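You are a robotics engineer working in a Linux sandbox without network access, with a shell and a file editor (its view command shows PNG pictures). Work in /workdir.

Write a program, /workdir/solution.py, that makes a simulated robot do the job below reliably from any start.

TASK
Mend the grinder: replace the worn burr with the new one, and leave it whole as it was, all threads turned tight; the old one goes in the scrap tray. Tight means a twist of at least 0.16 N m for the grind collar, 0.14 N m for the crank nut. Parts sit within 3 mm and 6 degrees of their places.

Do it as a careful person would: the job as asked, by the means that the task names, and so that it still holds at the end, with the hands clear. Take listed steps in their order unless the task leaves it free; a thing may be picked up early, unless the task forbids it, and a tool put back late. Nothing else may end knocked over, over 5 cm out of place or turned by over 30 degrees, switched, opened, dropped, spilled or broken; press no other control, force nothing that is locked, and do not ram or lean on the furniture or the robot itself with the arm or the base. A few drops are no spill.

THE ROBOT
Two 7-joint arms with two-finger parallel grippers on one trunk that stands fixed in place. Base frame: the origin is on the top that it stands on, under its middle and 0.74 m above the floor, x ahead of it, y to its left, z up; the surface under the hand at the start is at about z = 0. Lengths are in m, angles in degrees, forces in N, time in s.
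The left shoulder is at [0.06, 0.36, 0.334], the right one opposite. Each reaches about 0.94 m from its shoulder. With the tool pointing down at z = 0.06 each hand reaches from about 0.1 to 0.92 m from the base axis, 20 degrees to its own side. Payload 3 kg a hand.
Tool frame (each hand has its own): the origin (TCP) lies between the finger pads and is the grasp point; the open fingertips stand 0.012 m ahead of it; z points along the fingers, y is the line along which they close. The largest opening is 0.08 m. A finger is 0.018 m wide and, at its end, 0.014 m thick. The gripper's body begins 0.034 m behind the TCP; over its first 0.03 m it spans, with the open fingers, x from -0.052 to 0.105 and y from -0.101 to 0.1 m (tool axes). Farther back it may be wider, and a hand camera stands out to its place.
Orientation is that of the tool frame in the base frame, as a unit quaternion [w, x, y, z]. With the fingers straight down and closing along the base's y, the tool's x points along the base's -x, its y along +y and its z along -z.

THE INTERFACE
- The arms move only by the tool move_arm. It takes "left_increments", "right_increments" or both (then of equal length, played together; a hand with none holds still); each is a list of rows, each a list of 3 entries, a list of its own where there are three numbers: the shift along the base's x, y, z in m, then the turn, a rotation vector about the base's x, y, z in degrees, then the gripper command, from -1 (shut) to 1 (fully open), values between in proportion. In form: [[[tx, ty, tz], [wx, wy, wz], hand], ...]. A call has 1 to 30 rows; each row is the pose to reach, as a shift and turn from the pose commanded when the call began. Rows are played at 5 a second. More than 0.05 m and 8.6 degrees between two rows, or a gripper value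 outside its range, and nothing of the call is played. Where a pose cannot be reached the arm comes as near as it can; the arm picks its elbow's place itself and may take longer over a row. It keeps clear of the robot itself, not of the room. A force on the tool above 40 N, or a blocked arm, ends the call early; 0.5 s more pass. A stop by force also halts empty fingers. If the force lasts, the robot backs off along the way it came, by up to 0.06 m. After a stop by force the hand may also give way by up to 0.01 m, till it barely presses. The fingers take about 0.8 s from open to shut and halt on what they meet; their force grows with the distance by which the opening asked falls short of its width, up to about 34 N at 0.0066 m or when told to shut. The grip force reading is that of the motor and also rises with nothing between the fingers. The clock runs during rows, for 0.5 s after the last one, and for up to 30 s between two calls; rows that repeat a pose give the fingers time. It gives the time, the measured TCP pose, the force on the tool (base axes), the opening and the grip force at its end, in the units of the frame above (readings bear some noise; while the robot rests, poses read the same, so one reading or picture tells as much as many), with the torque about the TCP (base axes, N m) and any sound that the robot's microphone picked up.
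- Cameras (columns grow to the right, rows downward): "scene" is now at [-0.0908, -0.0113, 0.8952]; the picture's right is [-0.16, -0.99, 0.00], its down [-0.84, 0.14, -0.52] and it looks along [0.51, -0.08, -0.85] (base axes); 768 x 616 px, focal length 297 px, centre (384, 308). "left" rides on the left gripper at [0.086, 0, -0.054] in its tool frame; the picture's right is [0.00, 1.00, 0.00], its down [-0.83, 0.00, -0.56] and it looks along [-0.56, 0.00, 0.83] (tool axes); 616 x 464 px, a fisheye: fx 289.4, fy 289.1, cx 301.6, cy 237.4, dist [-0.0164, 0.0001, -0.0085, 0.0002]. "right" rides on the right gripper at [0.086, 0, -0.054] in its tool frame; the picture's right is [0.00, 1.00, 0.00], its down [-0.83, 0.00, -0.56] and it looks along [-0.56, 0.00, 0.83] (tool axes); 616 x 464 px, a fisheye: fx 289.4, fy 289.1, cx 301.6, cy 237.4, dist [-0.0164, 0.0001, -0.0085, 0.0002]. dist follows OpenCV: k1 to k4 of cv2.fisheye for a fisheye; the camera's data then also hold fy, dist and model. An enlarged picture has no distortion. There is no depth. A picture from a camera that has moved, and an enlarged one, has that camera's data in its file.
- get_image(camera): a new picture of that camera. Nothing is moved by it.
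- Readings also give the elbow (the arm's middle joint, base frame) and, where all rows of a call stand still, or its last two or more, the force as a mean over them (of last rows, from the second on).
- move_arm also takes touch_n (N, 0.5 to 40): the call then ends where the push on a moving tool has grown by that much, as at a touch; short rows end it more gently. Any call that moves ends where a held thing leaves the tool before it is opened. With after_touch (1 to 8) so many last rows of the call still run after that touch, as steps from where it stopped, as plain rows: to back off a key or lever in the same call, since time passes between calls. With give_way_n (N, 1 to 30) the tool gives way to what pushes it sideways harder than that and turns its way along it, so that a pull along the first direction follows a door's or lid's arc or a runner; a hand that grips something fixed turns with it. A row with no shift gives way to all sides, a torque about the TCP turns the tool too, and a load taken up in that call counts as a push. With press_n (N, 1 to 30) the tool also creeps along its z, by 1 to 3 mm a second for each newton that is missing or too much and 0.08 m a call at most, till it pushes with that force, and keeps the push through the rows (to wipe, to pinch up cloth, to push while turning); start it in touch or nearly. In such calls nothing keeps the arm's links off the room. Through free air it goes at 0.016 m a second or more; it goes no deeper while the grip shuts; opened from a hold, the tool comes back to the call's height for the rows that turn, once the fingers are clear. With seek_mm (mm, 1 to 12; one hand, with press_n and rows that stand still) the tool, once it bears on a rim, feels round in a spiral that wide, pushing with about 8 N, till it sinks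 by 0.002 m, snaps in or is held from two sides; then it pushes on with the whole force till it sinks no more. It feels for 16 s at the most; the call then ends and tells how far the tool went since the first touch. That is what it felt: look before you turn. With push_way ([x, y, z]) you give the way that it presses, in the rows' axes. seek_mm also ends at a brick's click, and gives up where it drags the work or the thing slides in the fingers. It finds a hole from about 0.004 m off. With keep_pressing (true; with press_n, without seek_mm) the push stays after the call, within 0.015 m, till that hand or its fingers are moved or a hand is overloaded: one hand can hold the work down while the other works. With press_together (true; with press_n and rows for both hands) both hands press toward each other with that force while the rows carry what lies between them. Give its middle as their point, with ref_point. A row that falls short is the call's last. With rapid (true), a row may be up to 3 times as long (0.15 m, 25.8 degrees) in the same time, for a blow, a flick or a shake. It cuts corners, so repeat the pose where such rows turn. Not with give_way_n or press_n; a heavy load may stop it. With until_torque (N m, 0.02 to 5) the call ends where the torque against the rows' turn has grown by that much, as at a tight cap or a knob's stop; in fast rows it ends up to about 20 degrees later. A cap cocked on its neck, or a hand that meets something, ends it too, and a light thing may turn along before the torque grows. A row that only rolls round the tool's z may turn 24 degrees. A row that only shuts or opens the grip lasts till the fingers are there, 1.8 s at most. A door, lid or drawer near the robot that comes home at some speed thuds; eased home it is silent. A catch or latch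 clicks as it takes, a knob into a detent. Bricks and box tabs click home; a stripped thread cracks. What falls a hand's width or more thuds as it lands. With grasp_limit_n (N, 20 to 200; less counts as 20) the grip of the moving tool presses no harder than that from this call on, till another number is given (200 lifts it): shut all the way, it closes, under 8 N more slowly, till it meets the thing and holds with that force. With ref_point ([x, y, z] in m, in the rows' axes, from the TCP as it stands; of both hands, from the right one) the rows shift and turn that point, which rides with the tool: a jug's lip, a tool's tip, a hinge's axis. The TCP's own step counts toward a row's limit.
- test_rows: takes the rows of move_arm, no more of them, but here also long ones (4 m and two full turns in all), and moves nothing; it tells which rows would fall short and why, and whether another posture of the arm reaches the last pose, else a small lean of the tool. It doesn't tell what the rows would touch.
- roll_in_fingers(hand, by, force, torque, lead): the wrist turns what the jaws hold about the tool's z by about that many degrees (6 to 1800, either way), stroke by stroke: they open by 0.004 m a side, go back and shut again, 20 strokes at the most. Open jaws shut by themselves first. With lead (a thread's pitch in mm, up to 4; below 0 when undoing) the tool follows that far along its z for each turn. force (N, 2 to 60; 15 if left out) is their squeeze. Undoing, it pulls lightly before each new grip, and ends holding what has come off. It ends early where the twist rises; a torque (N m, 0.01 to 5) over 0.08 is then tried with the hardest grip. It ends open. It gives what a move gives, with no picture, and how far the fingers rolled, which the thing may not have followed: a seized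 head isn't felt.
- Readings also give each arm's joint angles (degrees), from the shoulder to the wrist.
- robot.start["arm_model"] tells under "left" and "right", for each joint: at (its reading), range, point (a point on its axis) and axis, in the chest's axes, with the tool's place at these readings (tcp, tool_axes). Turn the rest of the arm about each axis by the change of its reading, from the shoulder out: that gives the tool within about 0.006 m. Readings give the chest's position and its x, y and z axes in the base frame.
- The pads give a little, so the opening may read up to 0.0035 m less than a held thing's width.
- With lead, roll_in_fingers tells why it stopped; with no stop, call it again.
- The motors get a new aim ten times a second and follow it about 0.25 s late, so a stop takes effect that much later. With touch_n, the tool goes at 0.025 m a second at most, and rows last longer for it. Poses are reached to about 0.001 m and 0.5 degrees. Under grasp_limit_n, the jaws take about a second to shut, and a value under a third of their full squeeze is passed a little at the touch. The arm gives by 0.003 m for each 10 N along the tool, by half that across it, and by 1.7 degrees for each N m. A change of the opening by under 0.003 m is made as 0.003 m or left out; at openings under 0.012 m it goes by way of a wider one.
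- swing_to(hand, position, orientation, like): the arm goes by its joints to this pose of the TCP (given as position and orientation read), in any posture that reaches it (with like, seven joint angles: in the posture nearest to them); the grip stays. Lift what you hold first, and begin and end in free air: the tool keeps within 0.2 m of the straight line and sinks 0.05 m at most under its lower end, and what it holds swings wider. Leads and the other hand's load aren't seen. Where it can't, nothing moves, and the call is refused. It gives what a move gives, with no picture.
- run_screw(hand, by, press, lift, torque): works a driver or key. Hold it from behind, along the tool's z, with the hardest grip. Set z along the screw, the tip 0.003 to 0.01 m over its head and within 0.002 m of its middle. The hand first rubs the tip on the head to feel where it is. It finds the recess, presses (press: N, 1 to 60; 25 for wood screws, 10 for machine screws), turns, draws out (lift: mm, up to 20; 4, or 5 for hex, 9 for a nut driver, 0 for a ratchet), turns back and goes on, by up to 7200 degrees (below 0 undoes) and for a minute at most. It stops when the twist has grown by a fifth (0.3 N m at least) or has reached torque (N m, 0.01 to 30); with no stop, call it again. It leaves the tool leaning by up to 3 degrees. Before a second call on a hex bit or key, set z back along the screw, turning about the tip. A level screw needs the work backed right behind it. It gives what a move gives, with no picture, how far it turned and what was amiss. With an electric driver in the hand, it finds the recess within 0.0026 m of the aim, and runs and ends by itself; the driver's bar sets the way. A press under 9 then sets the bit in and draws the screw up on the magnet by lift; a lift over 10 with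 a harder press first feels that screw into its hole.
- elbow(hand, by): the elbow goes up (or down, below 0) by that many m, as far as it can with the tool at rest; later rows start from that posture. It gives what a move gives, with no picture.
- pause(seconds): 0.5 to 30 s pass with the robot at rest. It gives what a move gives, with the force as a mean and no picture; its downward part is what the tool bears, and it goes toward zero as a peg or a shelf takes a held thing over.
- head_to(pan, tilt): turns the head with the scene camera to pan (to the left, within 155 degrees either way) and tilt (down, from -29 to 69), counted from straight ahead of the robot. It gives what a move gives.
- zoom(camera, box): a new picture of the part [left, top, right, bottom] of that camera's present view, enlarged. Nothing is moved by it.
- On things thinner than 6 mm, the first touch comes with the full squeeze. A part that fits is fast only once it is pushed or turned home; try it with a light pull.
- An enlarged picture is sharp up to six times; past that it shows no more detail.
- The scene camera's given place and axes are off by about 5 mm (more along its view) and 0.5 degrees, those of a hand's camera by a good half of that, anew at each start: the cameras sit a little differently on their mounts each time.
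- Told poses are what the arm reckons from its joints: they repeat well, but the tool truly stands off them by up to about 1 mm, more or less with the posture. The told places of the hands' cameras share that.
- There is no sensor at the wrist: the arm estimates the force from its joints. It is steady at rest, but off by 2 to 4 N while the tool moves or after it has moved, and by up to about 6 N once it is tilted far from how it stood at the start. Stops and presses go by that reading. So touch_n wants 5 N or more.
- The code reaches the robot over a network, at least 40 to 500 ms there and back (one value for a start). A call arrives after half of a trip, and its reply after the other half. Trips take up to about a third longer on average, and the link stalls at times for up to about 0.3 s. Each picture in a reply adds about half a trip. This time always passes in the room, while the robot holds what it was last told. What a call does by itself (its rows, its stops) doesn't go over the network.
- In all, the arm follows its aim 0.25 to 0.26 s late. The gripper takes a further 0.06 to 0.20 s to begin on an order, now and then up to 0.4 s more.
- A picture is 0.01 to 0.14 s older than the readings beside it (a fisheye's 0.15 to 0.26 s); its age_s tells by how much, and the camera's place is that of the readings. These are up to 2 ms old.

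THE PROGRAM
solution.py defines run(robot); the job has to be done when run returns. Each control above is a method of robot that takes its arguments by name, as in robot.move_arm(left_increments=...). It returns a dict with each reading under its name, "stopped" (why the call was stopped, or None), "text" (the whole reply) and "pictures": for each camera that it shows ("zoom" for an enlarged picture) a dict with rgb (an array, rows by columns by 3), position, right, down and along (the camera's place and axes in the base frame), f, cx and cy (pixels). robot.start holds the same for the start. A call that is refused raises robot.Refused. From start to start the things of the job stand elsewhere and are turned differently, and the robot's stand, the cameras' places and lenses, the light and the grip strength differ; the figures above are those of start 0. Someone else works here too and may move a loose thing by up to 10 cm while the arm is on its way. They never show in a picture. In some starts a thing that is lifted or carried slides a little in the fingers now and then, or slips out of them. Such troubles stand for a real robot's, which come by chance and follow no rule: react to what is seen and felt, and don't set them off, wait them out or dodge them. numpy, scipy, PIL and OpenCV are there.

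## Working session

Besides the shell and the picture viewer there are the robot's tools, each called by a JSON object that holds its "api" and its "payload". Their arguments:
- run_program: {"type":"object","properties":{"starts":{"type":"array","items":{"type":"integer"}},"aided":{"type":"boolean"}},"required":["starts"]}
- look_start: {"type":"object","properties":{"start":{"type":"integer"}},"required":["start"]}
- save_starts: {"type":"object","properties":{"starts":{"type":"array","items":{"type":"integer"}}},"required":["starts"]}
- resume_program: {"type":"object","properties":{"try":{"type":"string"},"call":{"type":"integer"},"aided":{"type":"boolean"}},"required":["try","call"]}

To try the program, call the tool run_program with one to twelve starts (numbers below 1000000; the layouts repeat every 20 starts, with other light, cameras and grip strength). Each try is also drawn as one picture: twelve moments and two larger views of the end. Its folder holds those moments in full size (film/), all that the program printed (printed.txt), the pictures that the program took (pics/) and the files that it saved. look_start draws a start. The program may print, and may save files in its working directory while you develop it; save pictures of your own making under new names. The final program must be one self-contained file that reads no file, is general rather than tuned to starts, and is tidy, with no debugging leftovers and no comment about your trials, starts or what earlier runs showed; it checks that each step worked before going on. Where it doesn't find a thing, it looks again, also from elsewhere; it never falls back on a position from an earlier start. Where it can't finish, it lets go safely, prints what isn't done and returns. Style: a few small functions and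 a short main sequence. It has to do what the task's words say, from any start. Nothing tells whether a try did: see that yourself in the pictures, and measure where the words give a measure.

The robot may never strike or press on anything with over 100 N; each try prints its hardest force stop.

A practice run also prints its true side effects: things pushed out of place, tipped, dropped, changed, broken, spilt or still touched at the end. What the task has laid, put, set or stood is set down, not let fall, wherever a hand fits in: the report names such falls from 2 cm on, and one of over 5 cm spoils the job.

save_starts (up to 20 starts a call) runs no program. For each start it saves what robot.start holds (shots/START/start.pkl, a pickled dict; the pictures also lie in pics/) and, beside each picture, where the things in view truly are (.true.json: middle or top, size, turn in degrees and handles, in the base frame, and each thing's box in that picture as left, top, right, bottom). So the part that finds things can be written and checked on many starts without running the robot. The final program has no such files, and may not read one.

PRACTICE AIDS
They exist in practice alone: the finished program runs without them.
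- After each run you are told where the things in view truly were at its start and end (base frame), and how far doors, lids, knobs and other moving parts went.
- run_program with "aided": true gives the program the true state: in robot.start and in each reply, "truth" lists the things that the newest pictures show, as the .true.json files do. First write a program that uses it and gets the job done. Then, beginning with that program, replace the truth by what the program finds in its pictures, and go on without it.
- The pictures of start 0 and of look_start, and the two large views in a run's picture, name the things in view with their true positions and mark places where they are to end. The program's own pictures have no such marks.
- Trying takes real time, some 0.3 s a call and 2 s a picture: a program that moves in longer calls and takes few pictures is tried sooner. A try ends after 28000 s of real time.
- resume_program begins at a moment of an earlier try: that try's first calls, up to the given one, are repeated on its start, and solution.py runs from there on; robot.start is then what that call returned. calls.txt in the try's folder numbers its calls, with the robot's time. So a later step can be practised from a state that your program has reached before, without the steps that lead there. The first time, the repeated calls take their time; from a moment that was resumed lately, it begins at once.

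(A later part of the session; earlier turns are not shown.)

```bash
cd /workdir; ls; ls dev dev/v3
```

```text
dev
pics
runs
shots
solution.py
start0
dev:
base.py
build.sh
calib.py
cases
clean_033.py
e1.py
e40.py
e41.py
e42.py
e43.py
e44.py
e45.py
e46.py
e47.py
e48.py
e49.py
e50.py
edit.py
fake.py
index.py
kin.py
lib.py
mont.py
out.png
sim.py
slides.py
t1.py
t10.py
t11.py
t12.py
t13.py
t14.py
t15.py
t16.py
t17.py
t18.pkl
t18.py
t18b.py
t19.pkl
t19.py
t19c.py
t2.py
t20.py
t21.py
t22.py
t23.py
t24.py
t25.py
t26.py
t27.py
t28.py
t29.npy
t29.py
t3.py
t30.py
t31.py
t32.py
t33.py
t34.py
t35.py
t36.py
t37.py
t38.py
t39.py
t4.py
t40.py
t41.py
t42.py
t43.py
t44.py
t45.py
t46.py
t47.py
t48.py
t49.py
t5.py
t50.py
t51.py
t52.py
t53.py
t54.py
t6.py
t7.py
t8.py
t9.py
util.py
v1
v2
v3
v3_before_forearm
vis.py

dev/v3:
a_shapes.py
b_view.py
c_arm.py
d_job.py
z_dev.py
z_drop.py
z_elbow.py
z_flip.py
```

```bash
cd /workdir; cat dev/v3/c_arm.py
```

```text
# ---------------------------------------------------------------- the arm
# A pose is (x, y, z, yaw, tilt): the hand leans by tilt toward the heading yaw, and its fingers close level.

class Setback(Exception):
    """A move or a check has failed; the step can be tried again."""


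class Shortfall(Setback):
    """The arm has not reached a pose, though nothing stopped it."""


HAND = np.vstack([box((-13, 13), (-101, 101), (-34, -34), step=12), box((-25, 25), (-101, 101), (-70, -55), step=15),
                  box((-32, 32), (-104, 104), (-160, -85), step=18), box((-52, -31), (-18, 18), (-88, -47), step=13),
                  box((71, 107), (-22, 22), (-84, -57), step=15), box((89, 89), (-22, 22), (-45, -45), step=12),
                  box((-50, 50), (-50, 50), (-170, -100), step=18), box((-65, 65), (-65, 65), (-290, -190), step=34)])
FINGER = box((-9, 9), (0, 18), (-34, 12), step=12)
FOREARM = np.vstack([box((-50, 50), (-60, 125), (-45, 45), step=50), box((-170, -90), (-45, 110), (-45, 45), step=55),
                     box((-390, -215), (-55, 55), (-55, 55), step=60)])
UPPER_LENGTH, FORE_LENGTH = 0.327, 0.393
YAWS = range(0, 360, 10)
ALIKE = [0.03, 0.03, 0.06, 16, 16]  # poses that differ by less are in reach or out of it together
HOME = np.array([0.33, -0.5, 0.45, 0, 0])
PLAIN_POSTURE = [-25, -35, 0, 140, 0, 75, -25]


def tool_turn(pose):
    return turn_of(pose[3], 180 + pose[4])


def pointing(pose):
    tilt = np.radians(pose[4])
    return -np.sin(tilt) * heading(pose[3]) - [0, 0, np.cos(tilt)]


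def across(vector, axis):
    return vector - axis * (vector @ axis)


def wrist_of(pose, elbow=SHOULDER):
    along = pointing(pose)
    return pose[:3] - 0.21 * along + 0.088 * unit(across(elbow - pose[:3], along))


def elbow_of(wrist):
    """Where the elbow is, since the arm carries it high."""
    stretch, along = np.linalg.norm(wrist - SHOULDER), unit(wrist - SHOULDER)
    out = np.clip((UPPER_LENGTH ** 2 - FORE_LENGTH ** 2 + stretch ** 2) / (2 * stretch), -UPPER_LENGTH, UPPER_LENGTH)
    return SHOULDER + out * along + np.sqrt(UPPER_LENGTH ** 2 - out ** 2) * unit(across(np.eye(3)[2], along))


def hand_points(pose, gap):
    finger = FINGER + [0, gap / 2, 0]
    return tool_turn(pose).apply(np.vstack([HAND, finger, finger * [1, -1, 1]])) + pose[:3]


def forearm_points(pose):
    wrist = wrist_of(pose, elbow_of(wrist_of(pose)))
    ahead = unit(wrist - elbow_of(wrist))
    left = unit(np.cross(ahead, pointing(pose)))
    return wrist + FOREARM @ [ahead, left, np.cross(ahead, left)]


def depth(tilt):
    """How far the hand reaches below the TCP."""
    return -hand_points(np.array([0, 0, 0, 0, tilt]), 0)[:, 2].min()


def at_height(pose, z):
    return np.r_[pose[:2], z, pose[3:]]


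def raised(pose, by):
    return at_height(pose, pose[2] + by)


def line(*corners, step=0.04, turn=8):
    poses = []
    for start, end in zip(corners, corners[1:]):
        count = max(1, np.linalg.norm((end - start)[:3]) / step, np.linalg.norm((end - start)[3:]) / turn)
        poses += list(np.linspace(start, end, int(np.ceil(count)) + 1)[1:])
    return poses


def within_roll(pose):
    """The same pose, its yaw counted the way round that the wrist can roll."""
    middle = bearing(pose[:3] - SHOULDER) + 45
    return np.r_[pose[:3], middle + wrap(pose[3] - middle), pose[4]]


def strain(pose):
    """How ill a pose suits the right arm: stretched, folded, near the robot, rolled far or leaning back."""
    wrist = wrist_of(pose)
    stretch, roll = np.linalg.norm(wrist - SHOULDER), pose[3] - bearing(pose[:3] - SHOULDER)
    excess = (stretch - 0.62, 10 * (stretch - 0.7), 0.3 - stretch, 5 * (0.27 - stretch), 0.2 - np.hypot(*wrist[:2]),
              0.18 - apart(wrist, SHOULDER), 0.3 - apart(wrist, SHOULDER * [1, -1, 1]), (abs(roll - 40) - 125) / 30,
              (-pose[4] * np.cos(np.radians(roll)) - 20) / 20)
    return 5 * np.maximum(excess, 0).sum() + 0.0007 * abs(roll - 20)


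def ways(start, goal):
    """(cost, kind, corners) of ways across: straight, round the shoulder, or turning first, last or mid-table."""
    half, middle, bearable = (start + goal) / 2, [0.38, -0.05, 0], max(strain(start), strain(goal)) + 0.8
    vias = ([], [np.r_[SHOULDER + 0.4 * heading(bearing(half[:3] - SHOULDER)), half[3:]]], [np.r_[start[:3], goal[3:]]],
            [np.r_[goal[:3], start[3:]]], [np.r_[middle, start[3:]], np.r_[middle, goal[3:]]])
    for kind, via in enumerate(vias):
        for by in 0, 0.02, 0.04, 0.07, 0.1, 0.13, 0.16, 0.2, 0.25, 0.3:
            corners = [at_height(pose, max(start[2], goal[2]) + by) for pose in (start, *via, goal)]
            strains = [strain(pose) for pose in line(*corners, step=0.06, turn=16)]
            if max(strains) < bearable:
                yield kind / 5 + 2 * by + sum(strains) / 3, kind, corners


class Arm:
    def __init__(self, robot, side):
        self.robot, self.side, self.pose, self.gap, self.sound = robot, side, HOME, 0.08, ''
        self.read(robot.start)
        self.adopt()

    def read(self, reply):
        self.position, self.force, self.torque, quaternion, self.opening, self.joints, self.elbow = (
            np.array(reply[f'{self.side}_{key}'])
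            for key in ('position', 'force', 'torque', 'orientation', 'finger_gap', 'joint angles', 'elbow'))
        self.turn = Rotation.from_quat(np.roll(quaternion, -1))
        self.sound = reply['text'].partition('heard:')[2] or self.sound  # the last one

    def adopt(self):
        """Count further moves from the measured pose."""
        axes = self.turn.as_matrix()
        yaw = self.pose[3] + wrap(bearing([axes[1, 1], -axes[0, 1]]) - self.pose[3])
        self.pose, self.aim = np.r_[self.position, yaw, bearing([-axes[2, 2], axes[2, 0]])], self.turn

    def rows(self, poses, gaps):
        rows = []
        for pose, gap in zip(poses, gaps):
            turn, yaw = (tool_turn(pose) * self.aim.inv()).as_rotvec(degrees=True), pose[3] - self.pose[3]
            if abs(yaw) > 90 and turn[2] * yaw < 0:  # the long way round
                turn -= 360 * unit(turn)
            rows.append([(pose[:3] - self.pose[:3]).tolist(), turn.tolist(), float(gap / 0.04 - 1)])
        return {self.side + '_increments': rows}

    def reaches(self, corners):
        poses = line(self.pose, *corners, step=1, turn=60)
        return self.robot.test_rows(**self.rows(poses, [self.gap] * len(poses)))['text'].startswith('every row')

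    def play(self, poses, gaps=None, **options):
        """Go through the poses; True if a stop that the options ask for has ended them early."""
        gaps = gaps or [self.gap] * len(poses)
        for first in range(0, len(poses), 30):
            some, grips = poses[first:first + 30], gaps[first:first + 30]
            reply = self.robot.move_arm(**self.rows(some, grips), **options)
            self.read(reply)
            self.pose, self.aim, self.gap = some[-1].copy(), tool_turn(some[-1]), grips[-1]
            stopped = reply['stopped'] or ''
            if 'changed by' in stopped:
                self.pose[2] = self.position[2]
                return True
            if stopped or np.linalg.norm(self.position - self.pose[:3]) > 0.015:
                self.pose = min(some, key=lambda pose: (tool_turn(pose) * self.turn.inv()).magnitude())
                self.adopt()
                if options and stopped and not any(word in stopped for word in ('left the tool', 'blocked', 'limit')):
                    return True
                raise Setback(stopped) if stopped else Shortfall('the arm fell short')
        return False

    def move(self, pose, gap=None, step=0.04):
        """Go straight to the pose, or come back if it proves to be out of reach."""
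        start = self.pose
        with suppress(Shortfall):
            for _ in range(3):
                poses = line(self.pose, pose, step=step)
                self.play(poses, None if gap is None else [gap] * len(poses))
                if np.linalg.norm(self.position - pose[:3]) < 0.004 and (self.turn * self.aim.inv()).magnitude() < 0.05:
                    return
                self.rest()
        self.play(line(self.pose, start, step=step))
        raise Shortfall('the arm fell short')

    def rest(self, seconds=0.5):
        self.read(self.robot.pause(seconds=seconds))
        self.adopt()

    def settle(self):
        """Come to rest and take out what is left of the error."""
        pose = self.pose
        self.rest()
        self.play([pose] * 2)

    def feel(self, z, force=6, step=0.04):
        """Go straight down to this height; True if something is touched on the way."""
        return self.play(line(self.pose, at_height(self.pose, z), step=step), touch_n=force)

    def raise_elbow(self):
        if self.elbow[2] < elbow_of(wrist_of(self.pose))[2] - 0.03:
            with suppress(self.robot.Refused):
                self.read(self.robot.elbow(hand=self.side, by=0.25))
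                self.adopt()

    def swing_home(self):
        self.read(self.robot.swing_to(hand=self.side, position=HOME[:3].tolist(), like=PLAIN_POSTURE,
                                      orientation=np.roll(tool_turn(HOME).as_quat(), 1).tolist()))
        self.pose = HOME
        self.adopt()

    def fingers(self, gap):
        self.play([self.pose] * 2, [gap] * 2)


# ---------------------------------------------------------------- the hand camera

SEEN = 0.25


def camera_axes(picture):
    return np.array([picture['right'], picture['down'], picture['along']]).T


def match(picture, shape, spots, reach, step, turns=(0,)):
    """The best fit of a part's shape near one of the spots; what has the tray's red is no part."""
    corners = np.vstack([bounds(shape, spot) for spot in spots])
    middle, size = (corners.min(0) + corners.max(0)) / 2, np.ptp(corners, axis=0)
    view = View(picture, middle, size[:2].max() / 2 + size[2] / 3 + reach + 0.01, step)
    view.taboo = view.red
    return view.best(shape, spots, reach, turns)


def spun(spot, turns):
    return [Spot(spot.place, turn_of(turn) * spot.turn) for turn in turns]


class Eyes:
    def __init__(self, robot, arm):
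        self.robot, self.arm = robot, arm
        self.mount = np.array([0, -0.0411, -0.093])  # from the TCP to the camera, in the camera's axes

    def placed(self, picture):
        return dict(picture, position=picture['tcp'] + camera_axes(picture) @ self.mount)

    def picture(self, centre, half):
        """A picture of the level square round this point, enlarged if the square is small."""
        reply = self.robot.get_image(camera='right')
        picture = self.placed(dict(reply['pictures']['right'], tcp=self.arm.position))
        pixels = project(picture, centre + half * box((-1000, 1000), (-1000, 1000), (0, 0)))
        size = max(np.ptp(pixels, axis=0).max(), 104)
        if size > 400:
            return picture
        corner = np.clip((pixels.min(0) + pixels.max(0) - size) / 2, 0, np.array(picture['rgb'].shape[1::-1]) - size)
        reply = self.robot.zoom(camera='right', box=[int(value) for value in (*corner, *(corner + size))])
        return self.placed(dict(reply['pictures']['zoom'], tcp=self.arm.position))

    def calibrate(self, pictures, nut):
        """Correct the camera's mount until all these pictures agree on the nut's place, and return that place."""
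        for reach, step in (0.015, 0.0003), (0.004, 0.0002):
            terms, misses = [], []
            for picture in map(self.placed, pictures):
                seen = match(picture, NUT.top, [Spot(nut)], reach, step)
                if seen.score > SEEN:
                    ray = bounds(NUT.top, seen)[1][2] * np.eye(3)[2] + seen.place * [1, 1, 0] - picture['position']
                    across = np.eye(3) - np.outer(ray, ray) / (ray @ ray)
                    terms.append(across @ np.c_[camera_axes(picture), -np.eye(3)[:, :2]])
                    misses.append(across @ (nut - seen.place))
            if len(terms) < len(pictures) - 1:
                raise Setback('the crank nut is not where the grinder seemed to be')
            change = np.linalg.lstsq(np.vstack(terms), np.hstack(misses), rcond=None)[0]
            self.mount, nut = self.mount + change[:3], nut + [*change[3:], 0]
        if abs(np.vstack(terms) @ change - np.hstack(misses)).max() > 0.002:
            raise Setback('the pictures of the crank nut do not agree')
        return nut

    def find(self, part, spot, reach, swing=15):
        """Measure where a part lies that is known to be within reach and swing of this spot."""
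        shape = part.top if upright(spot) else part.body + part.top + part.under
        low, high = bounds(shape, spot)
        picture = self.picture((low + high) / 2, (high - low)[:2].max() * (0.5 + swing / 180) + reach + 0.005)
        step = max(0.00015, (high - low).max() / (130 if upright(spot) and part is not CRANK else 300))
        if part.period or not upright(spot):
            return match(picture, shape, spun(spot, range(-swing, swing + 1, 3)), reach, step, np.arange(-2, 2.1, 0.5))
        spot = match(picture, shape, [spot], reach, step)
        if part is NUT and match(picture, NUT_STEM, [spot], 0.001, step).score > SEEN:
            return Spot(spot.place + [0, 0, NUT.hold], turn_of(0, 180), spot.score)
        return spot

    def recognise(self, part, rests, point, reach=0.04, yaws=YAWS):
        """The likeliest way for the part to lie on the table, if it is what the camera sees toward this point."""
        picture, found = self.picture(point, 0.1), []
        ray = picture['position'] - point
        for lean, spin in rests:
            spots = []
            for yaw in yaws if lean % 180 or part is CRANK else [0]:
                turn = turn_of(yaw, lean, spin)
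                low, high = bounds(part.body, Spot(np.zeros(3), turn))
                middle = point + ray * ((high - low)[2] / 2 - point[2]) / ray[2]
                spots.append(Spot(middle - (low + high) / 2, turn))
            turns = range(-6, 7, 2) if len(spots) > 1 else [0]
            found.append(match(picture, part.body + part.top + part.under, spots, reach, 0.0006, turns))
        return max(found, key=lambda spot: spot.score)
```

```bash
cd /workdir; cat dev/v3/d_job.py
```

```text
# ---------------------------------------------------------------- the job

def read_scene(picture):
    """The wall's x and the spots of grinder, tray and leaflet in a picture of the head camera."""
    view = View(picture, np.array([0.8, 0.15, 0]), 0.25, 0.004)
    green = np.median(view.green[..., 0], 0)
    wall = view.points[0, 2 + (green[:-4] - green[4:]).argmax(), 0]
    view = View(picture, np.array([wall - 0.57, -0.1, 0]), 0.55, 0.003)
    tray = view.best(TRAY, spun(Spot(view.reddest()), range(0, 180, 10)), 0.05, range(-4, 5, 2))
    view.only(~view.table())

    def anywhere(shape, nearest, yaws):
        places = [p for p in box((nearest, 650), (-450, 350), (0, 0), step=130) if apart(p, tray.place) > 0.08]
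        return view.best(shape, [spot for p in places for spot in spun(Spot(p), yaws)], 0.08, range(-6, 7, 2))
    return wall, anywhere(GRINDER, 250, range(0, 90, 15)), tray, anywhere(LEAFLET, 400, range(-48, 49, 6))


def open_gap(part):
    return min(0.08, part.width + 0.02)


def shut_gap(part):
    """Narrow enough for the hardest grip, yet too wide to catch the post or the burr if the part is gone."""
    return part.width - 0.009


def likely_yaws(part, spot):
    """A ring or collar on its side looks the same either way round, so it is taken to point as it did before."""
    if part in (RING, COLLAR) and abs(axis_of(spot)[2]) < 0.5:
        return bearing(axis_of(spot)) + np.arange(-80, 91, 10)
    return YAWS


def grips(part, spot, gap):
    """(cost, pose) of each way to grip a loose part: its usual grip is free, one that rights it costs under 1."""
    if upright(spot):
        for yaw in [facing(spot) + 180] if part is CRANK else YAWS:
            yield 0, np.r_[spot.place + [0, 0, part.hold], yaw, part.tilt]
    up, body = axis_of(spot), solids(placed(part.body, spot))
    for rank, handle in enumerate(np.array(part.handles) / 1000):
        for tilt in -35, -20, 0, 20, 40, 55:
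            lowest = depth(tilt) + 0.001
            for yaw in bearing(up) + np.arange(0, 360, 15):
                pose = np.r_[spot.place + spot.turn.apply(handle), yaw, tilt]
                pose[:3] -= tool_turn(pose).apply([0, 0, 0.004])
                pose[2] = max(pose[2], lowest)
                needed = abs(wrap(tilt - bearing([up[2], up @ heading(yaw)]) - 10)) - 90 * (up[2] < -0.5)
                skew = abs(up @ heading(yaw + 90))
                rights = not upright(spot) and skew < 0.1 and needed < 47 + 250 * handle[2]
                if clearance(hand_points(pose, gap), body) > 0.002:
                    yield (0.5 if rights else 2 + min(skew, 1.2 - skew)) + rank / 10 + abs(tilt - 10) / 300, pose


class Job:
    def __init__(self, robot):
        self.robot, self.arm = robot, Arm(robot, 'right')
        self.eyes = Eyes(robot, self.arm)
        self.wall = self.axis = self.tray = self.crank_yaw = None
        self.fixtures = []      # pieces of what never moves
        self.spots = {}         # where each part is, unless it is held or lost
        self.held = self.grip = self.width = None   # the part in the hand, its spot in the tool's frame, the opening
        self.lost_at = None     # where a search begins
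        self.barred = []        # poses that have proved blocked or out of reach in this step
        self.upset = False      # whether the part of this step may have toppled
        self.missing = False    # whether a whole search for it has failed

    # ------------------------------------------------------------ getting about

    def seat(self, part):
        return Spot(self.axis + [0, 0, part.seat], turn_of(self.crank_yaw))

    def over_post(self, place):
        return apart(place, self.axis) < 0.01

    def mounted(self, part):
        return part in self.spots and self.over_post(self.spots[part].place)

    def carried(self, pose):
        return Spot(pose[:3] + tool_turn(pose).apply(self.grip.place), tool_turn(pose) * self.grip.turn)

    def pieces(self, but=None):
        parts = [piece for part, spot in self.spots.items() if part is not but for piece in placed(part.body, spot)]
        return self.fixtures + placed(TRAY_ROOM, self.tray) + parts

    def obstacles(self, but=None):
        reserved = placed(WORN.body, self.tray) if self.held not in (None, WORN) else []
        return solids([*self.pieces(but), *reserved, WALL + [self.wall, 0, 0]])

    def clear(self, poses, gap, obstacles, margin):
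        for pose in poses:
            load = placed(self.held.body, self.carried(pose)) if self.held else []
            if clearance(np.vstack([hand_points(pose, gap), forearm_points(pose), *load]), obstacles) < margin:
                return False
        return True

    def route(self, goal):
        """The corners of the easiest way to the goal that is free and in reach; empty if there is none."""
        obstacles, options = self.obstacles(), sorted(ways(self.arm.pose, goal), key=lambda way: way[0])
        for margin in 0.012, 0.002:
            failed = []
            for _, kind, corners in options:
                if kind not in failed and self.clear(line(*corners, step=0.015), self.arm.gap, obstacles, margin):
                    if self.arm.reaches([*corners, goal, raised(goal, 0.1)]):
                        return [*corners, goal]
                    failed.append(kind)
        return []

    def travel(self, goal, gap=None):
        route = self.route(goal)
        if not route:
            raise Setback('there is no free way')
        try:
            for pose in route:
                if abs(pose - self.arm.pose).max() > 0.002:
                    self.arm.raise_elbow()
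                    self.arm.move(pose, gap)
        except Shortfall:
            self.barred.append(goal)
            raise
        self.arm.settle()
        self.check_hold()

    def unwind(self):
        """Give the arm its plain posture back, high over the table, if its shoulder or its wrist has wound up."""
        arm = self.arm
        if abs(arm.joints[[2, 4]]).max() > 110 or not self.route(HOME):
            for pose in filter(self.route, (HOME, np.r_[0.38, -0.25, 0.45, arm.pose[3:]], at_height(arm.pose, 0.35))):
                self.travel(pose)
                with suppress(self.robot.Refused):
                    return arm.swing_home()

    def choose(self, options, gap, margin, but=None):
        """The pose of the cheapest option (cost, pose, later poses) that the hand has the room and the reach for."""
        self.unwind()
        obstacles, ranked, failed = self.obstacles(but), [], list(self.barred)
        for cost, *poses in options:
            poses = [within_roll(pose) for pose in poses]
            cost += sum(map(strain, poses))
            ranked += [(cost, margin, poses), (cost + 0.6, margin / 3, poses), (cost + 2.5, 0, poses)]
        for _, room, poses in sorted(ranked, key=lambda option: option[0]):
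            hopeless = len(failed) > 25 or any((abs(poses[0] - pose) < ALIKE).all() for pose in failed)
            descents = (raised(pose, by) for by in np.arange(0, 0.26, 0.02) for pose in poses)
            if not hopeless and self.clear(descents, gap, obstacles, room):
                if self.route(poses[0]):
                    return poses[0]
                failed.append(poses[0])
        raise Setback('the hand cannot get there')

    # ------------------------------------------------------------ finding things

    def survey(self):
        """Find the wall, grinder, tray and leaflet with the head camera, then the grinder's axis with the hand's."""
        left = Arm(self.robot, 'left')
        left.rest()
        left.move(HOME * [1, -1, 1, 1, 1])
        for pan, shift in (0, 0), (-15, 0.1), (15, -0.1):
            self.arm.move(at_height(self.arm.pose, HOME[2]))
            self.arm.move(HOME + [shift, 0, 0, 0, 0])
            self.robot.head_to(pan=pan, tilt=60)
            picture = self.robot.get_image(camera='scene')['pictures']['scene']
            self.wall, grinder, self.tray, leaflet = read_scene(picture)
            if grinder.score > 0.6 and self.tray.score > 0.35 and leaflet.score > 0.25:
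                break
        else:
            raise Setback('the grinder, the tray or the leaflet is not to be seen')
        self.fixtures = ROBOT_FEET + placed(LEAFLET_ROOM, leaflet)
        nut, pictures = grinder.place + [0, 0, NUT.seat], []
        for view in (0.24, -20, 0), (0.25, 20, 45), (0.25, 90, 45), (0.26, 90, 0), (0.24, 150, 45), (0.24, 200, 0):
            self.travel(np.r_[nut[:2], view])
            pictures.append(self.eyes.picture(nut + [0, 0, NUT.hold], 0.05))
            if len(pictures) == 1:
                nut = match(pictures[0], NUT.top, [Spot(nut)], 0.035, 0.0004).place
        self.axis = self.eyes.calibrate(pictures, nut) * [1, 1, 0]
        shift = self.axis - grinder.place
        self.wall, self.tray = self.wall + shift[0], Spot(self.tray.place + shift, self.tray.turn)
        self.fixtures = (ROBOT_FEET + placed(LEAFLET_ROOM, Spot(leaflet.place + shift, leaflet.turn))
                         + placed(GRINDER_ROOM, Spot(self.axis, grinder.turn)))
        self.crank_yaw = 0
        self.crank_yaw = facing(self.inspect(CRANK, 180))
        self.spots = {part: self.seat(part) for part in STACK + [WORN]}
        self.lost_at = self.axis - [0.02, 0, 0]

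    def inspect(self, part, swing):
        """Look at a part in the grinder, from another side if need be."""
        for yaw in 90, 40, 140:
            self.travel(np.r_[self.axis[:2], 0.245, yaw, 45])
            spot = self.eyes.find(part, self.seat(part), 0.003, swing)
            if spot.score > SEEN:
                return spot
        raise Setback(f'the {part.name} is not to be seen in the grinder')

    def evidence(self, part, spot):
        """Over 1 if the part may be at this spot; round shapes are mistaken more easily, so they need more at first."""
        return spot.score / (SEEN if part.period else SEEN * (1.2 if self.missing else 1.6))

    def scan(self, part, vantage):
        """Look down on the table about this point: the spots where the part may be, the likeliest first."""
        self.spots.pop(part, None)
        options = [(4 * apart(place, vantage), np.r_[place[:2], 0.37, yaw, 20])
                   for place in box((150, 600), (-600, 350), (0, 0), step=51) for yaw in YAWS[::4]]
        self.travel(self.choose(options, 0.08, 0.02), 0.08)
        below = self.arm.position * [1, 1, 0] - 0.06 * heading(self.arm.pose[3])
        view = View(self.eyes.picture(below, 0.3), below, 0.3, 0.0015)
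        hand = placed([FINGER + [0, y, 0] for y in (-0.058, 0.04)], Spot(self.arm.position, self.arm.turn))
        points = view.strays(self.pieces() + hand, self.wall - 0.01) + [self.tray.place] * self.upset
        points = sorted((p for p in points if p[0] > 0 and apart(p, below) < 0.4), key=lambda p: apart(p, below))
        found = [self.eyes.recognise(part, part.rests if self.upset else part.rests[:1], p) for p in points[:6]]
        found = [spot for spot in found if clearance(middle_of(part, spot)[None], self.obstacles()) > 0]
        return sorted((spot for spot in found if self.evidence(part, spot) > 1), key=lambda spot: -spot.score)

    def guesses(self, part):
        """Where the part was left, then what is seen from one vantage point after another, doubtful things last."""
        if part in self.spots:
            self.lost_at = self.spots[part].place
            yield self.spots[part]
            self.upset = True
        vantages, doubtful = box((200, 500), (-600, 300), (0, 0), step=310), []
        for vantage in [self.lost_at, *sorted(vantages, key=lambda place: apart(place, self.lost_at))]:
            found = self.scan(part, vantage)
            if found and (self.evidence(part, found[0]) > 1.4 or not self.upset):
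                yield found.pop(0)
            doubtful += found
        yield from sorted(doubtful, key=lambda spot: -spot.score)[:4]

    def viewpoint(self, part, spot):
        """Right over an upright part; a little back from a toppled one, so that the fingers do not hide it."""
        place = spot.place if upright(spot) else middle_of(part, spot)
        top = max(bounds(part.body, spot)[1][2], np.vstack(part.body)[:, 2].max())
        options = []
        for yaw in YAWS:
            askew = abs(wrap(yaw - facing(spot) - 180)) if part is CRANK and upright(spot) else 0
            for back, by, tilt in (0, 0.045, 45), (0, 0.045, 25), (0.04, 0.08, 45), (0.04, 0.15, 20), (0.15, 0.25, 20):
                if back or upright(spot):
                    pose = np.r_[(place + back * heading(yaw))[:2], top + by, yaw, tilt]
                    options.append((3 * by + (45 - tilt + askew) / 200, pose))
        return self.choose(options, open_gap(part), 0.012)

    def confirm(self, part, spot):
        """Look at a spot from close by, until the part is seen to be where it was thought to be."""
        for _ in range(4):
            self.spots[part], middle = spot, middle_of(part, spot)
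            self.travel(self.viewpoint(part, spot), open_gap(part))
            if self.upset:
                spot = self.eyes.recognise(part, part.rests, middle, 0.02, likely_yaws(part, spot))
            spot = self.eyes.find(part, spot, 0.02, 30 if part.period == 60 else 15)
            if self.evidence(part, spot) < 1:
                break
            if np.linalg.norm(middle_of(part, spot) - middle) < 0.006:
                return spot
        raise Setback(f'the {part.name} is not there')

    def locate(self, part):
        for spot in self.guesses(part):
            with suppress(Setback):
                self.spots[part] = self.confirm(part, spot)
                if self.upset and apart(middle_of(part, spot), self.tray.place) < 0.2:  # the tray is loose, too
                    self.locate_tray()
                return
        self.spots.pop(part, None)
        self.missing = True
        if self.upset and apart(self.lost_at, self.axis) < 0.15:  # it may have dropped over the post
            self.spots[part] = self.seat(part)
        raise Setback(f'the {part.name} is not to be found on the table')

    def locate_tray(self):
        for _ in range(4):
            options = [(0, np.r_[self.tray.place[:2], 0.22, yaw, 45]) for yaw in YAWS]
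            self.travel(self.choose(options, self.arm.gap, 0.012))
            view = View(self.eyes.picture(self.tray.place, 0.25), self.tray.place, 0.25, 0.0015)
            spots = spun(self.tray, range(-40, 41, 5)) + spun(Spot(view.reddest()), range(0, 180, 10))
            before, self.tray = self.tray, view.best(TRAY, spots, 0.05, range(-3, 4))
            if self.tray.score > SEEN and apart(before.place, self.tray.place) < 0.02:
                return
        raise Setback('the tray is not to be found')

    # ------------------------------------------------------------ taking and putting

    def best_grip(self, part):
        """The pose and the opening to come with, which is narrower or wider than usual in a cramped place."""
        for gap in open_gap(part), part.width + 0.007, 0.08:
            with suppress(Setback):
                return self.choose(grips(part, self.spots[part], gap), gap, 0.012, but=part), gap
        raise Setback(f'the hand cannot get at the {part.name}')

    def grasp(self, part):
        """Grip the part; True if in its usual grip, False if in one by which it can only be righted or moved."""
        arm, spot = self.arm, self.spots[part]
        if self.mounted(part):
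            pose = np.r_[spot.place + [0, 0, part.hold], facing(spot) + 180 if part is CRANK else 90, part.tilt]
            pose = within_roll(pose)
            self.travel(at_height(pose, max(0.225, pose[2] + 0.04)), open_gap(part))
        else:
            pose, gap = self.best_grip(part)
            self.travel(raised(pose, 0.05), gap)
        usual = upright(spot) and np.allclose([*(pose[:3] - spot.place), pose[4]], [0, 0, part.hold, part.tilt])
        self.barred.append(pose)
        if arm.feel(pose[2], 10) and arm.position[2] > pose[2] + 0.003:
            raise Setback(f'the hand met something over the {part.name}')
        self.barred.pop()
        self.lost_at = self.spots.pop(part).place
        arm.fingers(shut_gap(part) if usual else 0)
        if arm.opening < 0.004 or usual and abs(arm.opening - part.width) > 0.003:
            raise Setback(f'the {part.name} is not between the fingers')
        inverse = tool_turn(pose).inv()
        self.held, self.width = part, arm.opening
        self.grip = Spot(inverse.apply(spot.place - arm.pose[:3]), inverse * spot.turn)
        return usual

    def holding(self):
        return abs(self.arm.opening - self.width) < 0.003

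    def check_hold(self):
        if self.held and not self.holding():
            raise Setback(f'the {self.held.name} has slipped')

    def lift(self):
        """Raise the held part off the table, or free of the grinder."""
        arm, part = self.arm, self.held
        if not self.over_post(arm.pose):
            return arm.move(raised(arm.pose, 0.05))
        if part in THREADS:
            self.unscrew(part, THREADS[part])
        arm.play(line(arm.pose, raised(arm.pose, 0.012), step=0.004))
        arm.move(at_height(arm.pose, max(arm.pose[2], POST_TOP + 0.018 + part.hold)), step=0.03)

    def take(self, part):
        """Get the part into its usual grip from wherever it is, putting it down in between if that takes more."""
        for _ in range(7):
            if not self.mounted(part):
                self.locate(part)
            usual = self.grasp(part)
            self.lift()
            if usual:
                return
            self.park()
            self.upset = True
        raise Setback(f'the {part.name} cannot be stood up')

    def landing(self):
        """The TCP's height and tilt for setting the held part down: as near upright as it will rest."""
        options = []
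        for tilt in range(-56, 77):
            spot = self.carried(np.array([0, 0, 0, 0, tilt]))
            foot, hand = -bounds(self.held.body, spot)[0][2], depth(tilt)
            lean = np.degrees(np.arccos(np.clip(axis_of(spot)[2], -1, 1)))
            cost = abs(wrap(lean, 90)) + lean / 6 + abs(tilt - self.arm.pose[4]) / 50
            options.append((cost + 3000 * max(0, hand - foot - 0.005), max(foot, hand), tilt))
        return min(options)[1:]

    def set_down(self, pose):
        arm = self.arm
        self.travel(raised(pose, 0.05))
        arm.move(raised(pose, 0.02))
        for _ in range(2):
            if arm.position[2] > pose[2] + 0.002:
                arm.feel(pose[2] - 0.012, step=0.002)
        self.let_go(self.carried(pose))

    def let_go(self, spot):
        arm, part = self.arm, self.held
        self.check_hold()
        arm.fingers(open_gap(part))
        self.held, self.spots[part] = None, spot
        arm.move(at_height(arm.pose, max(arm.pose[2] + 0.05, 0.225 if self.over_post(arm.pose) else 0)), step=0.03)

    def park(self):
        """Set the held part down on a free patch near the grinder, if possible with room for its next grip."""
        part, obstacles, options = self.held, self.obstacles(), []
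        z, tilt = self.landing()
        onward = sorted(grips(part, self.carried(np.array([0, 0, z, 0, tilt])), open_gap(part)),
                        key=lambda grip: grip[0] + abs(wrap(grip[1][3], 180)) / 1000)[:2]
        for place in box((120, 620), (-600, 300), (0, 0), step=25):
            room = clearance(place[None], obstacles, 0.11) - part.width / 2
            cost = apart(place, self.axis) - min(room, 0.06)
            for yaw in bearing(place - SHOULDER) + np.arange(-80, 161, 20) if room > 0.035 else []:
                pose = np.r_[place[:2], z, yaw, tilt]
                options.append((cost + 3, pose))
                for extra, grip in onward:
                    later = np.r_[place + turn_of(yaw).apply(grip[:3]), yaw + grip[3], grip[4]]
                    options.append((cost + extra, pose, later))
        self.set_down(self.choose(options, open_gap(part), 0.025))

    # ------------------------------------------------------------ threads and fits

    def regrip(self, part, z, yaw):
        """Let go of a threaded part, swing the hand back and grip it again."""
        pose = np.r_[self.axis[:2], z, yaw, part.tilt]
        poses = [self.arm.pose, *line(self.arm.pose, pose, turn=THREADS[part].row), pose, pose]
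        self.arm.play(poses, [part.width + 0.012] * (len(poses) - 1) + [shut_gap(part)])

    def unscrew(self, part, thread):
        """Undo the part stroke by stroke, until it follows a light pull."""
        arm, z, stroke = self.arm, self.arm.position[2], []
        for _ in range(2 * thread.turns * 360 // (thread.high - thread.low)):
            arm.play(stroke + [at_height(stroke[-1] if stroke else arm.pose, z + 0.003)] * 2)
            if arm.position[2] > z + 0.002:
                return
            self.regrip(part, z, thread.low)
            z += thread.pitch * (thread.high - thread.low) / 360
            stroke = line(arm.pose, np.r_[self.axis[:2], z, thread.high, part.tilt], turn=thread.row)
        raise Setback(f'the {part.name} does not come off')

    def twist(self, part):
        """Turn a little further and measure the torque that the part bears, from the change as the fingers open."""
        arm = self.arm
        arm.play([arm.pose - [0, 0, 0, 6, 0]] * 4)
        loaded = arm.torque[2]
        arm.play([arm.pose] * 4, [part.width + 0.012] * 4)
        return loaded - arm.torque[2]

    def tighten(self, part, thread):
        """Screw the part down stroke by stroke, until it has had its turns and bears more than the torque asked."""
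        arm, z, left = self.arm, self.arm.position[2] - 0.001, thread.turns * 360
        for _ in range(40):
            start = arm.pose[3]
            end = np.r_[self.axis[:2], z - thread.pitch * (start - thread.low) / 360, thread.low, part.tilt]
            row = thread.row if left > 400 else min(thread.row, 10)
            stopped = arm.play(line(arm.pose, end, turn=row), until_torque=thread.torque)
            left -= start - arm.pose[3]
            z = max(z - thread.pitch * (start - arm.pose[3]) / 360, part.seat + part.hold)
            if (stopped or left < 0) and self.twist(part) > 0.2 and left < 300:
                return arm.fingers(shut_gap(part))
            if left < -720:
                break
            self.regrip(part, z, thread.high)
        raise Setback(f'the {part.name} does not get tight')

    def insert(self, part):
        """Lower the part over the post by touch, feeling round for the way in where it bears on a rim."""
        arm, home = self.arm, part.seat + part.hold
        slack = 0.008 if part in THREADS else 0.003 if part is HOPPER else 0.005
        for attempt in range(4):
            if attempt == 1:
                arm.play([raised(arm.pose, -0.003)] * 2)
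                arm.play([at_height(arm.pose, arm.position[2] + 0.001)])
            elif attempt:
                arm.play([arm.pose] * 4, press_n=8, seek_mm=4, push_way=[0, 0, -1])
                arm.adopt()
            arm.feel(home - 0.004)
            if arm.position[2] < home + slack:
                return
        raise Setback(f'the {part.name} does not go in')

    def snap_in(self):
        arm = self.arm
        while 'snap' not in arm.sound:
            if arm.force[2] > 34 or arm.pose[2] < HOPPER.seat + HOPPER.hold - 0.014:
                raise Setback('the hopper does not snap in')
            arm.play([raised(arm.pose, -0.0015)] * 2)
        arm.play([at_height(arm.pose, arm.position[2])])

    def align(self, part):
        """Turn a seated part until it faces the way that the crank did at the start."""
        for tolerance in 2.5, 3, 3.5, 4, 4.5:
            self.spots[part] = Spot(self.seat(part).place, self.inspect(part, 30).turn)
            error = wrap(self.crank_yaw - facing(self.spots[part]), part.period)
            if abs(error) < tolerance:
                return
            self.grasp(part)
            self.arm.move(self.arm.pose + [0, 0, 0, error, 0])
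            self.let_go(self.seat(part))
        raise Setback(f'the {part.name} does not face the right way')

    # ------------------------------------------------------------ the steps

    def remove(self, part):
        if not self.mounted(part):
            return self.locate(part)
        self.take(part)
        self.park()

    def scrap(self, part):
        for _ in range(3):
            if not self.mounted(part):
                self.locate(part)
                x, y, _ = self.tray.turn.inv().apply(middle_of(part, self.spots[part]) - self.tray.place)
                if abs(x) < 0.06 and abs(y) < 0.045:
                    return
            self.take(part)
            self.locate_tray()
            options = [(0, np.r_[self.tray.place[:2], part.hold + 0.004, yaw, part.tilt]) for yaw in YAWS]
            self.set_down(self.choose(options, open_gap(part), 0.012))
        raise Setback(f'the {part.name} is not in the tray')

    def mount(self, part):
        if self.mounted(part):
            self.remove(part)
        self.take(part)
        yaw = THREADS[part].high if part in THREADS else 90
        pose = np.r_[self.axis[:2], POST_TOP + 0.018 + part.hold, yaw, part.tilt]
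        if part.period:
            pose[3] += wrap(self.crank_yaw - facing(self.carried(pose)), part.period)
        self.unwind()
        self.travel(pose)
        self.insert(part)
        if part in THREADS:
            self.tighten(part, THREADS[part])
        if part is HOPPER:
            self.snap_in()
        self.let_go(self.seat(part))
        if part.period:
            self.align(part)

    def free_hand(self):
        """After a setback: put down what the hand still holds, or note that it has lost it."""
        arm, part = self.arm, self.held
        arm.rest(2)
        if part and self.holding():
            self.lift()
            return self.park()
        if part:
            self.held, self.lost_at = None, arm.position * [1, 1, 0]
            if self.over_post(arm.pose):
                self.spots[part] = self.seat(part)
        arm.fingers(min(0.08, arm.opening + 0.02))

    def withdraw(self):
        self.arm.move(at_height(self.arm.pose, max(self.arm.pose[2], 0.35)))

    def abandon(self):
        """The last resort: lower what is held until it rests, and open the hand."""
        with suppress(Setback, self.robot.Refused):
            if self.held:
                self.arm.feel(0.012)
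            self.arm.fingers(0.08)
            self.withdraw()

    def manages(self, step, *parts):
        """Do a step, beginning it anew after each setback; False if it keeps failing."""
        for _ in range(8):
            try:
                if self.upset:
                    self.free_hand()
                step(*parts)
                self.upset, self.missing, self.barred = False, False, []
                return True
            except (Setback, self.robot.Refused) as setback:
                print('Setback:', setback)
                self.upset = True
        return False


def run(robot):
    job = Job(robot)
    steps = [('find the grinder', job.survey), ('find the new burr', job.locate, NEW),
             *((f'take off the {part.name}', job.remove, part) for part in STACK),
             ('put the worn burr in the tray', job.scrap, WORN),
             *((f'fit the {part.name}', job.mount, part) for part in [NEW] + STACK[::-1]),
             ('check the crank', job.align, CRANK)]
    while steps and job.manages(*steps[0][1:]):
        del steps[0]
    if not job.manages(job.withdraw):
        job.abandon()
    print('Not done: ' + ', '.join(step[0] for step in steps) if steps else 'The grinder is mended.')
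```

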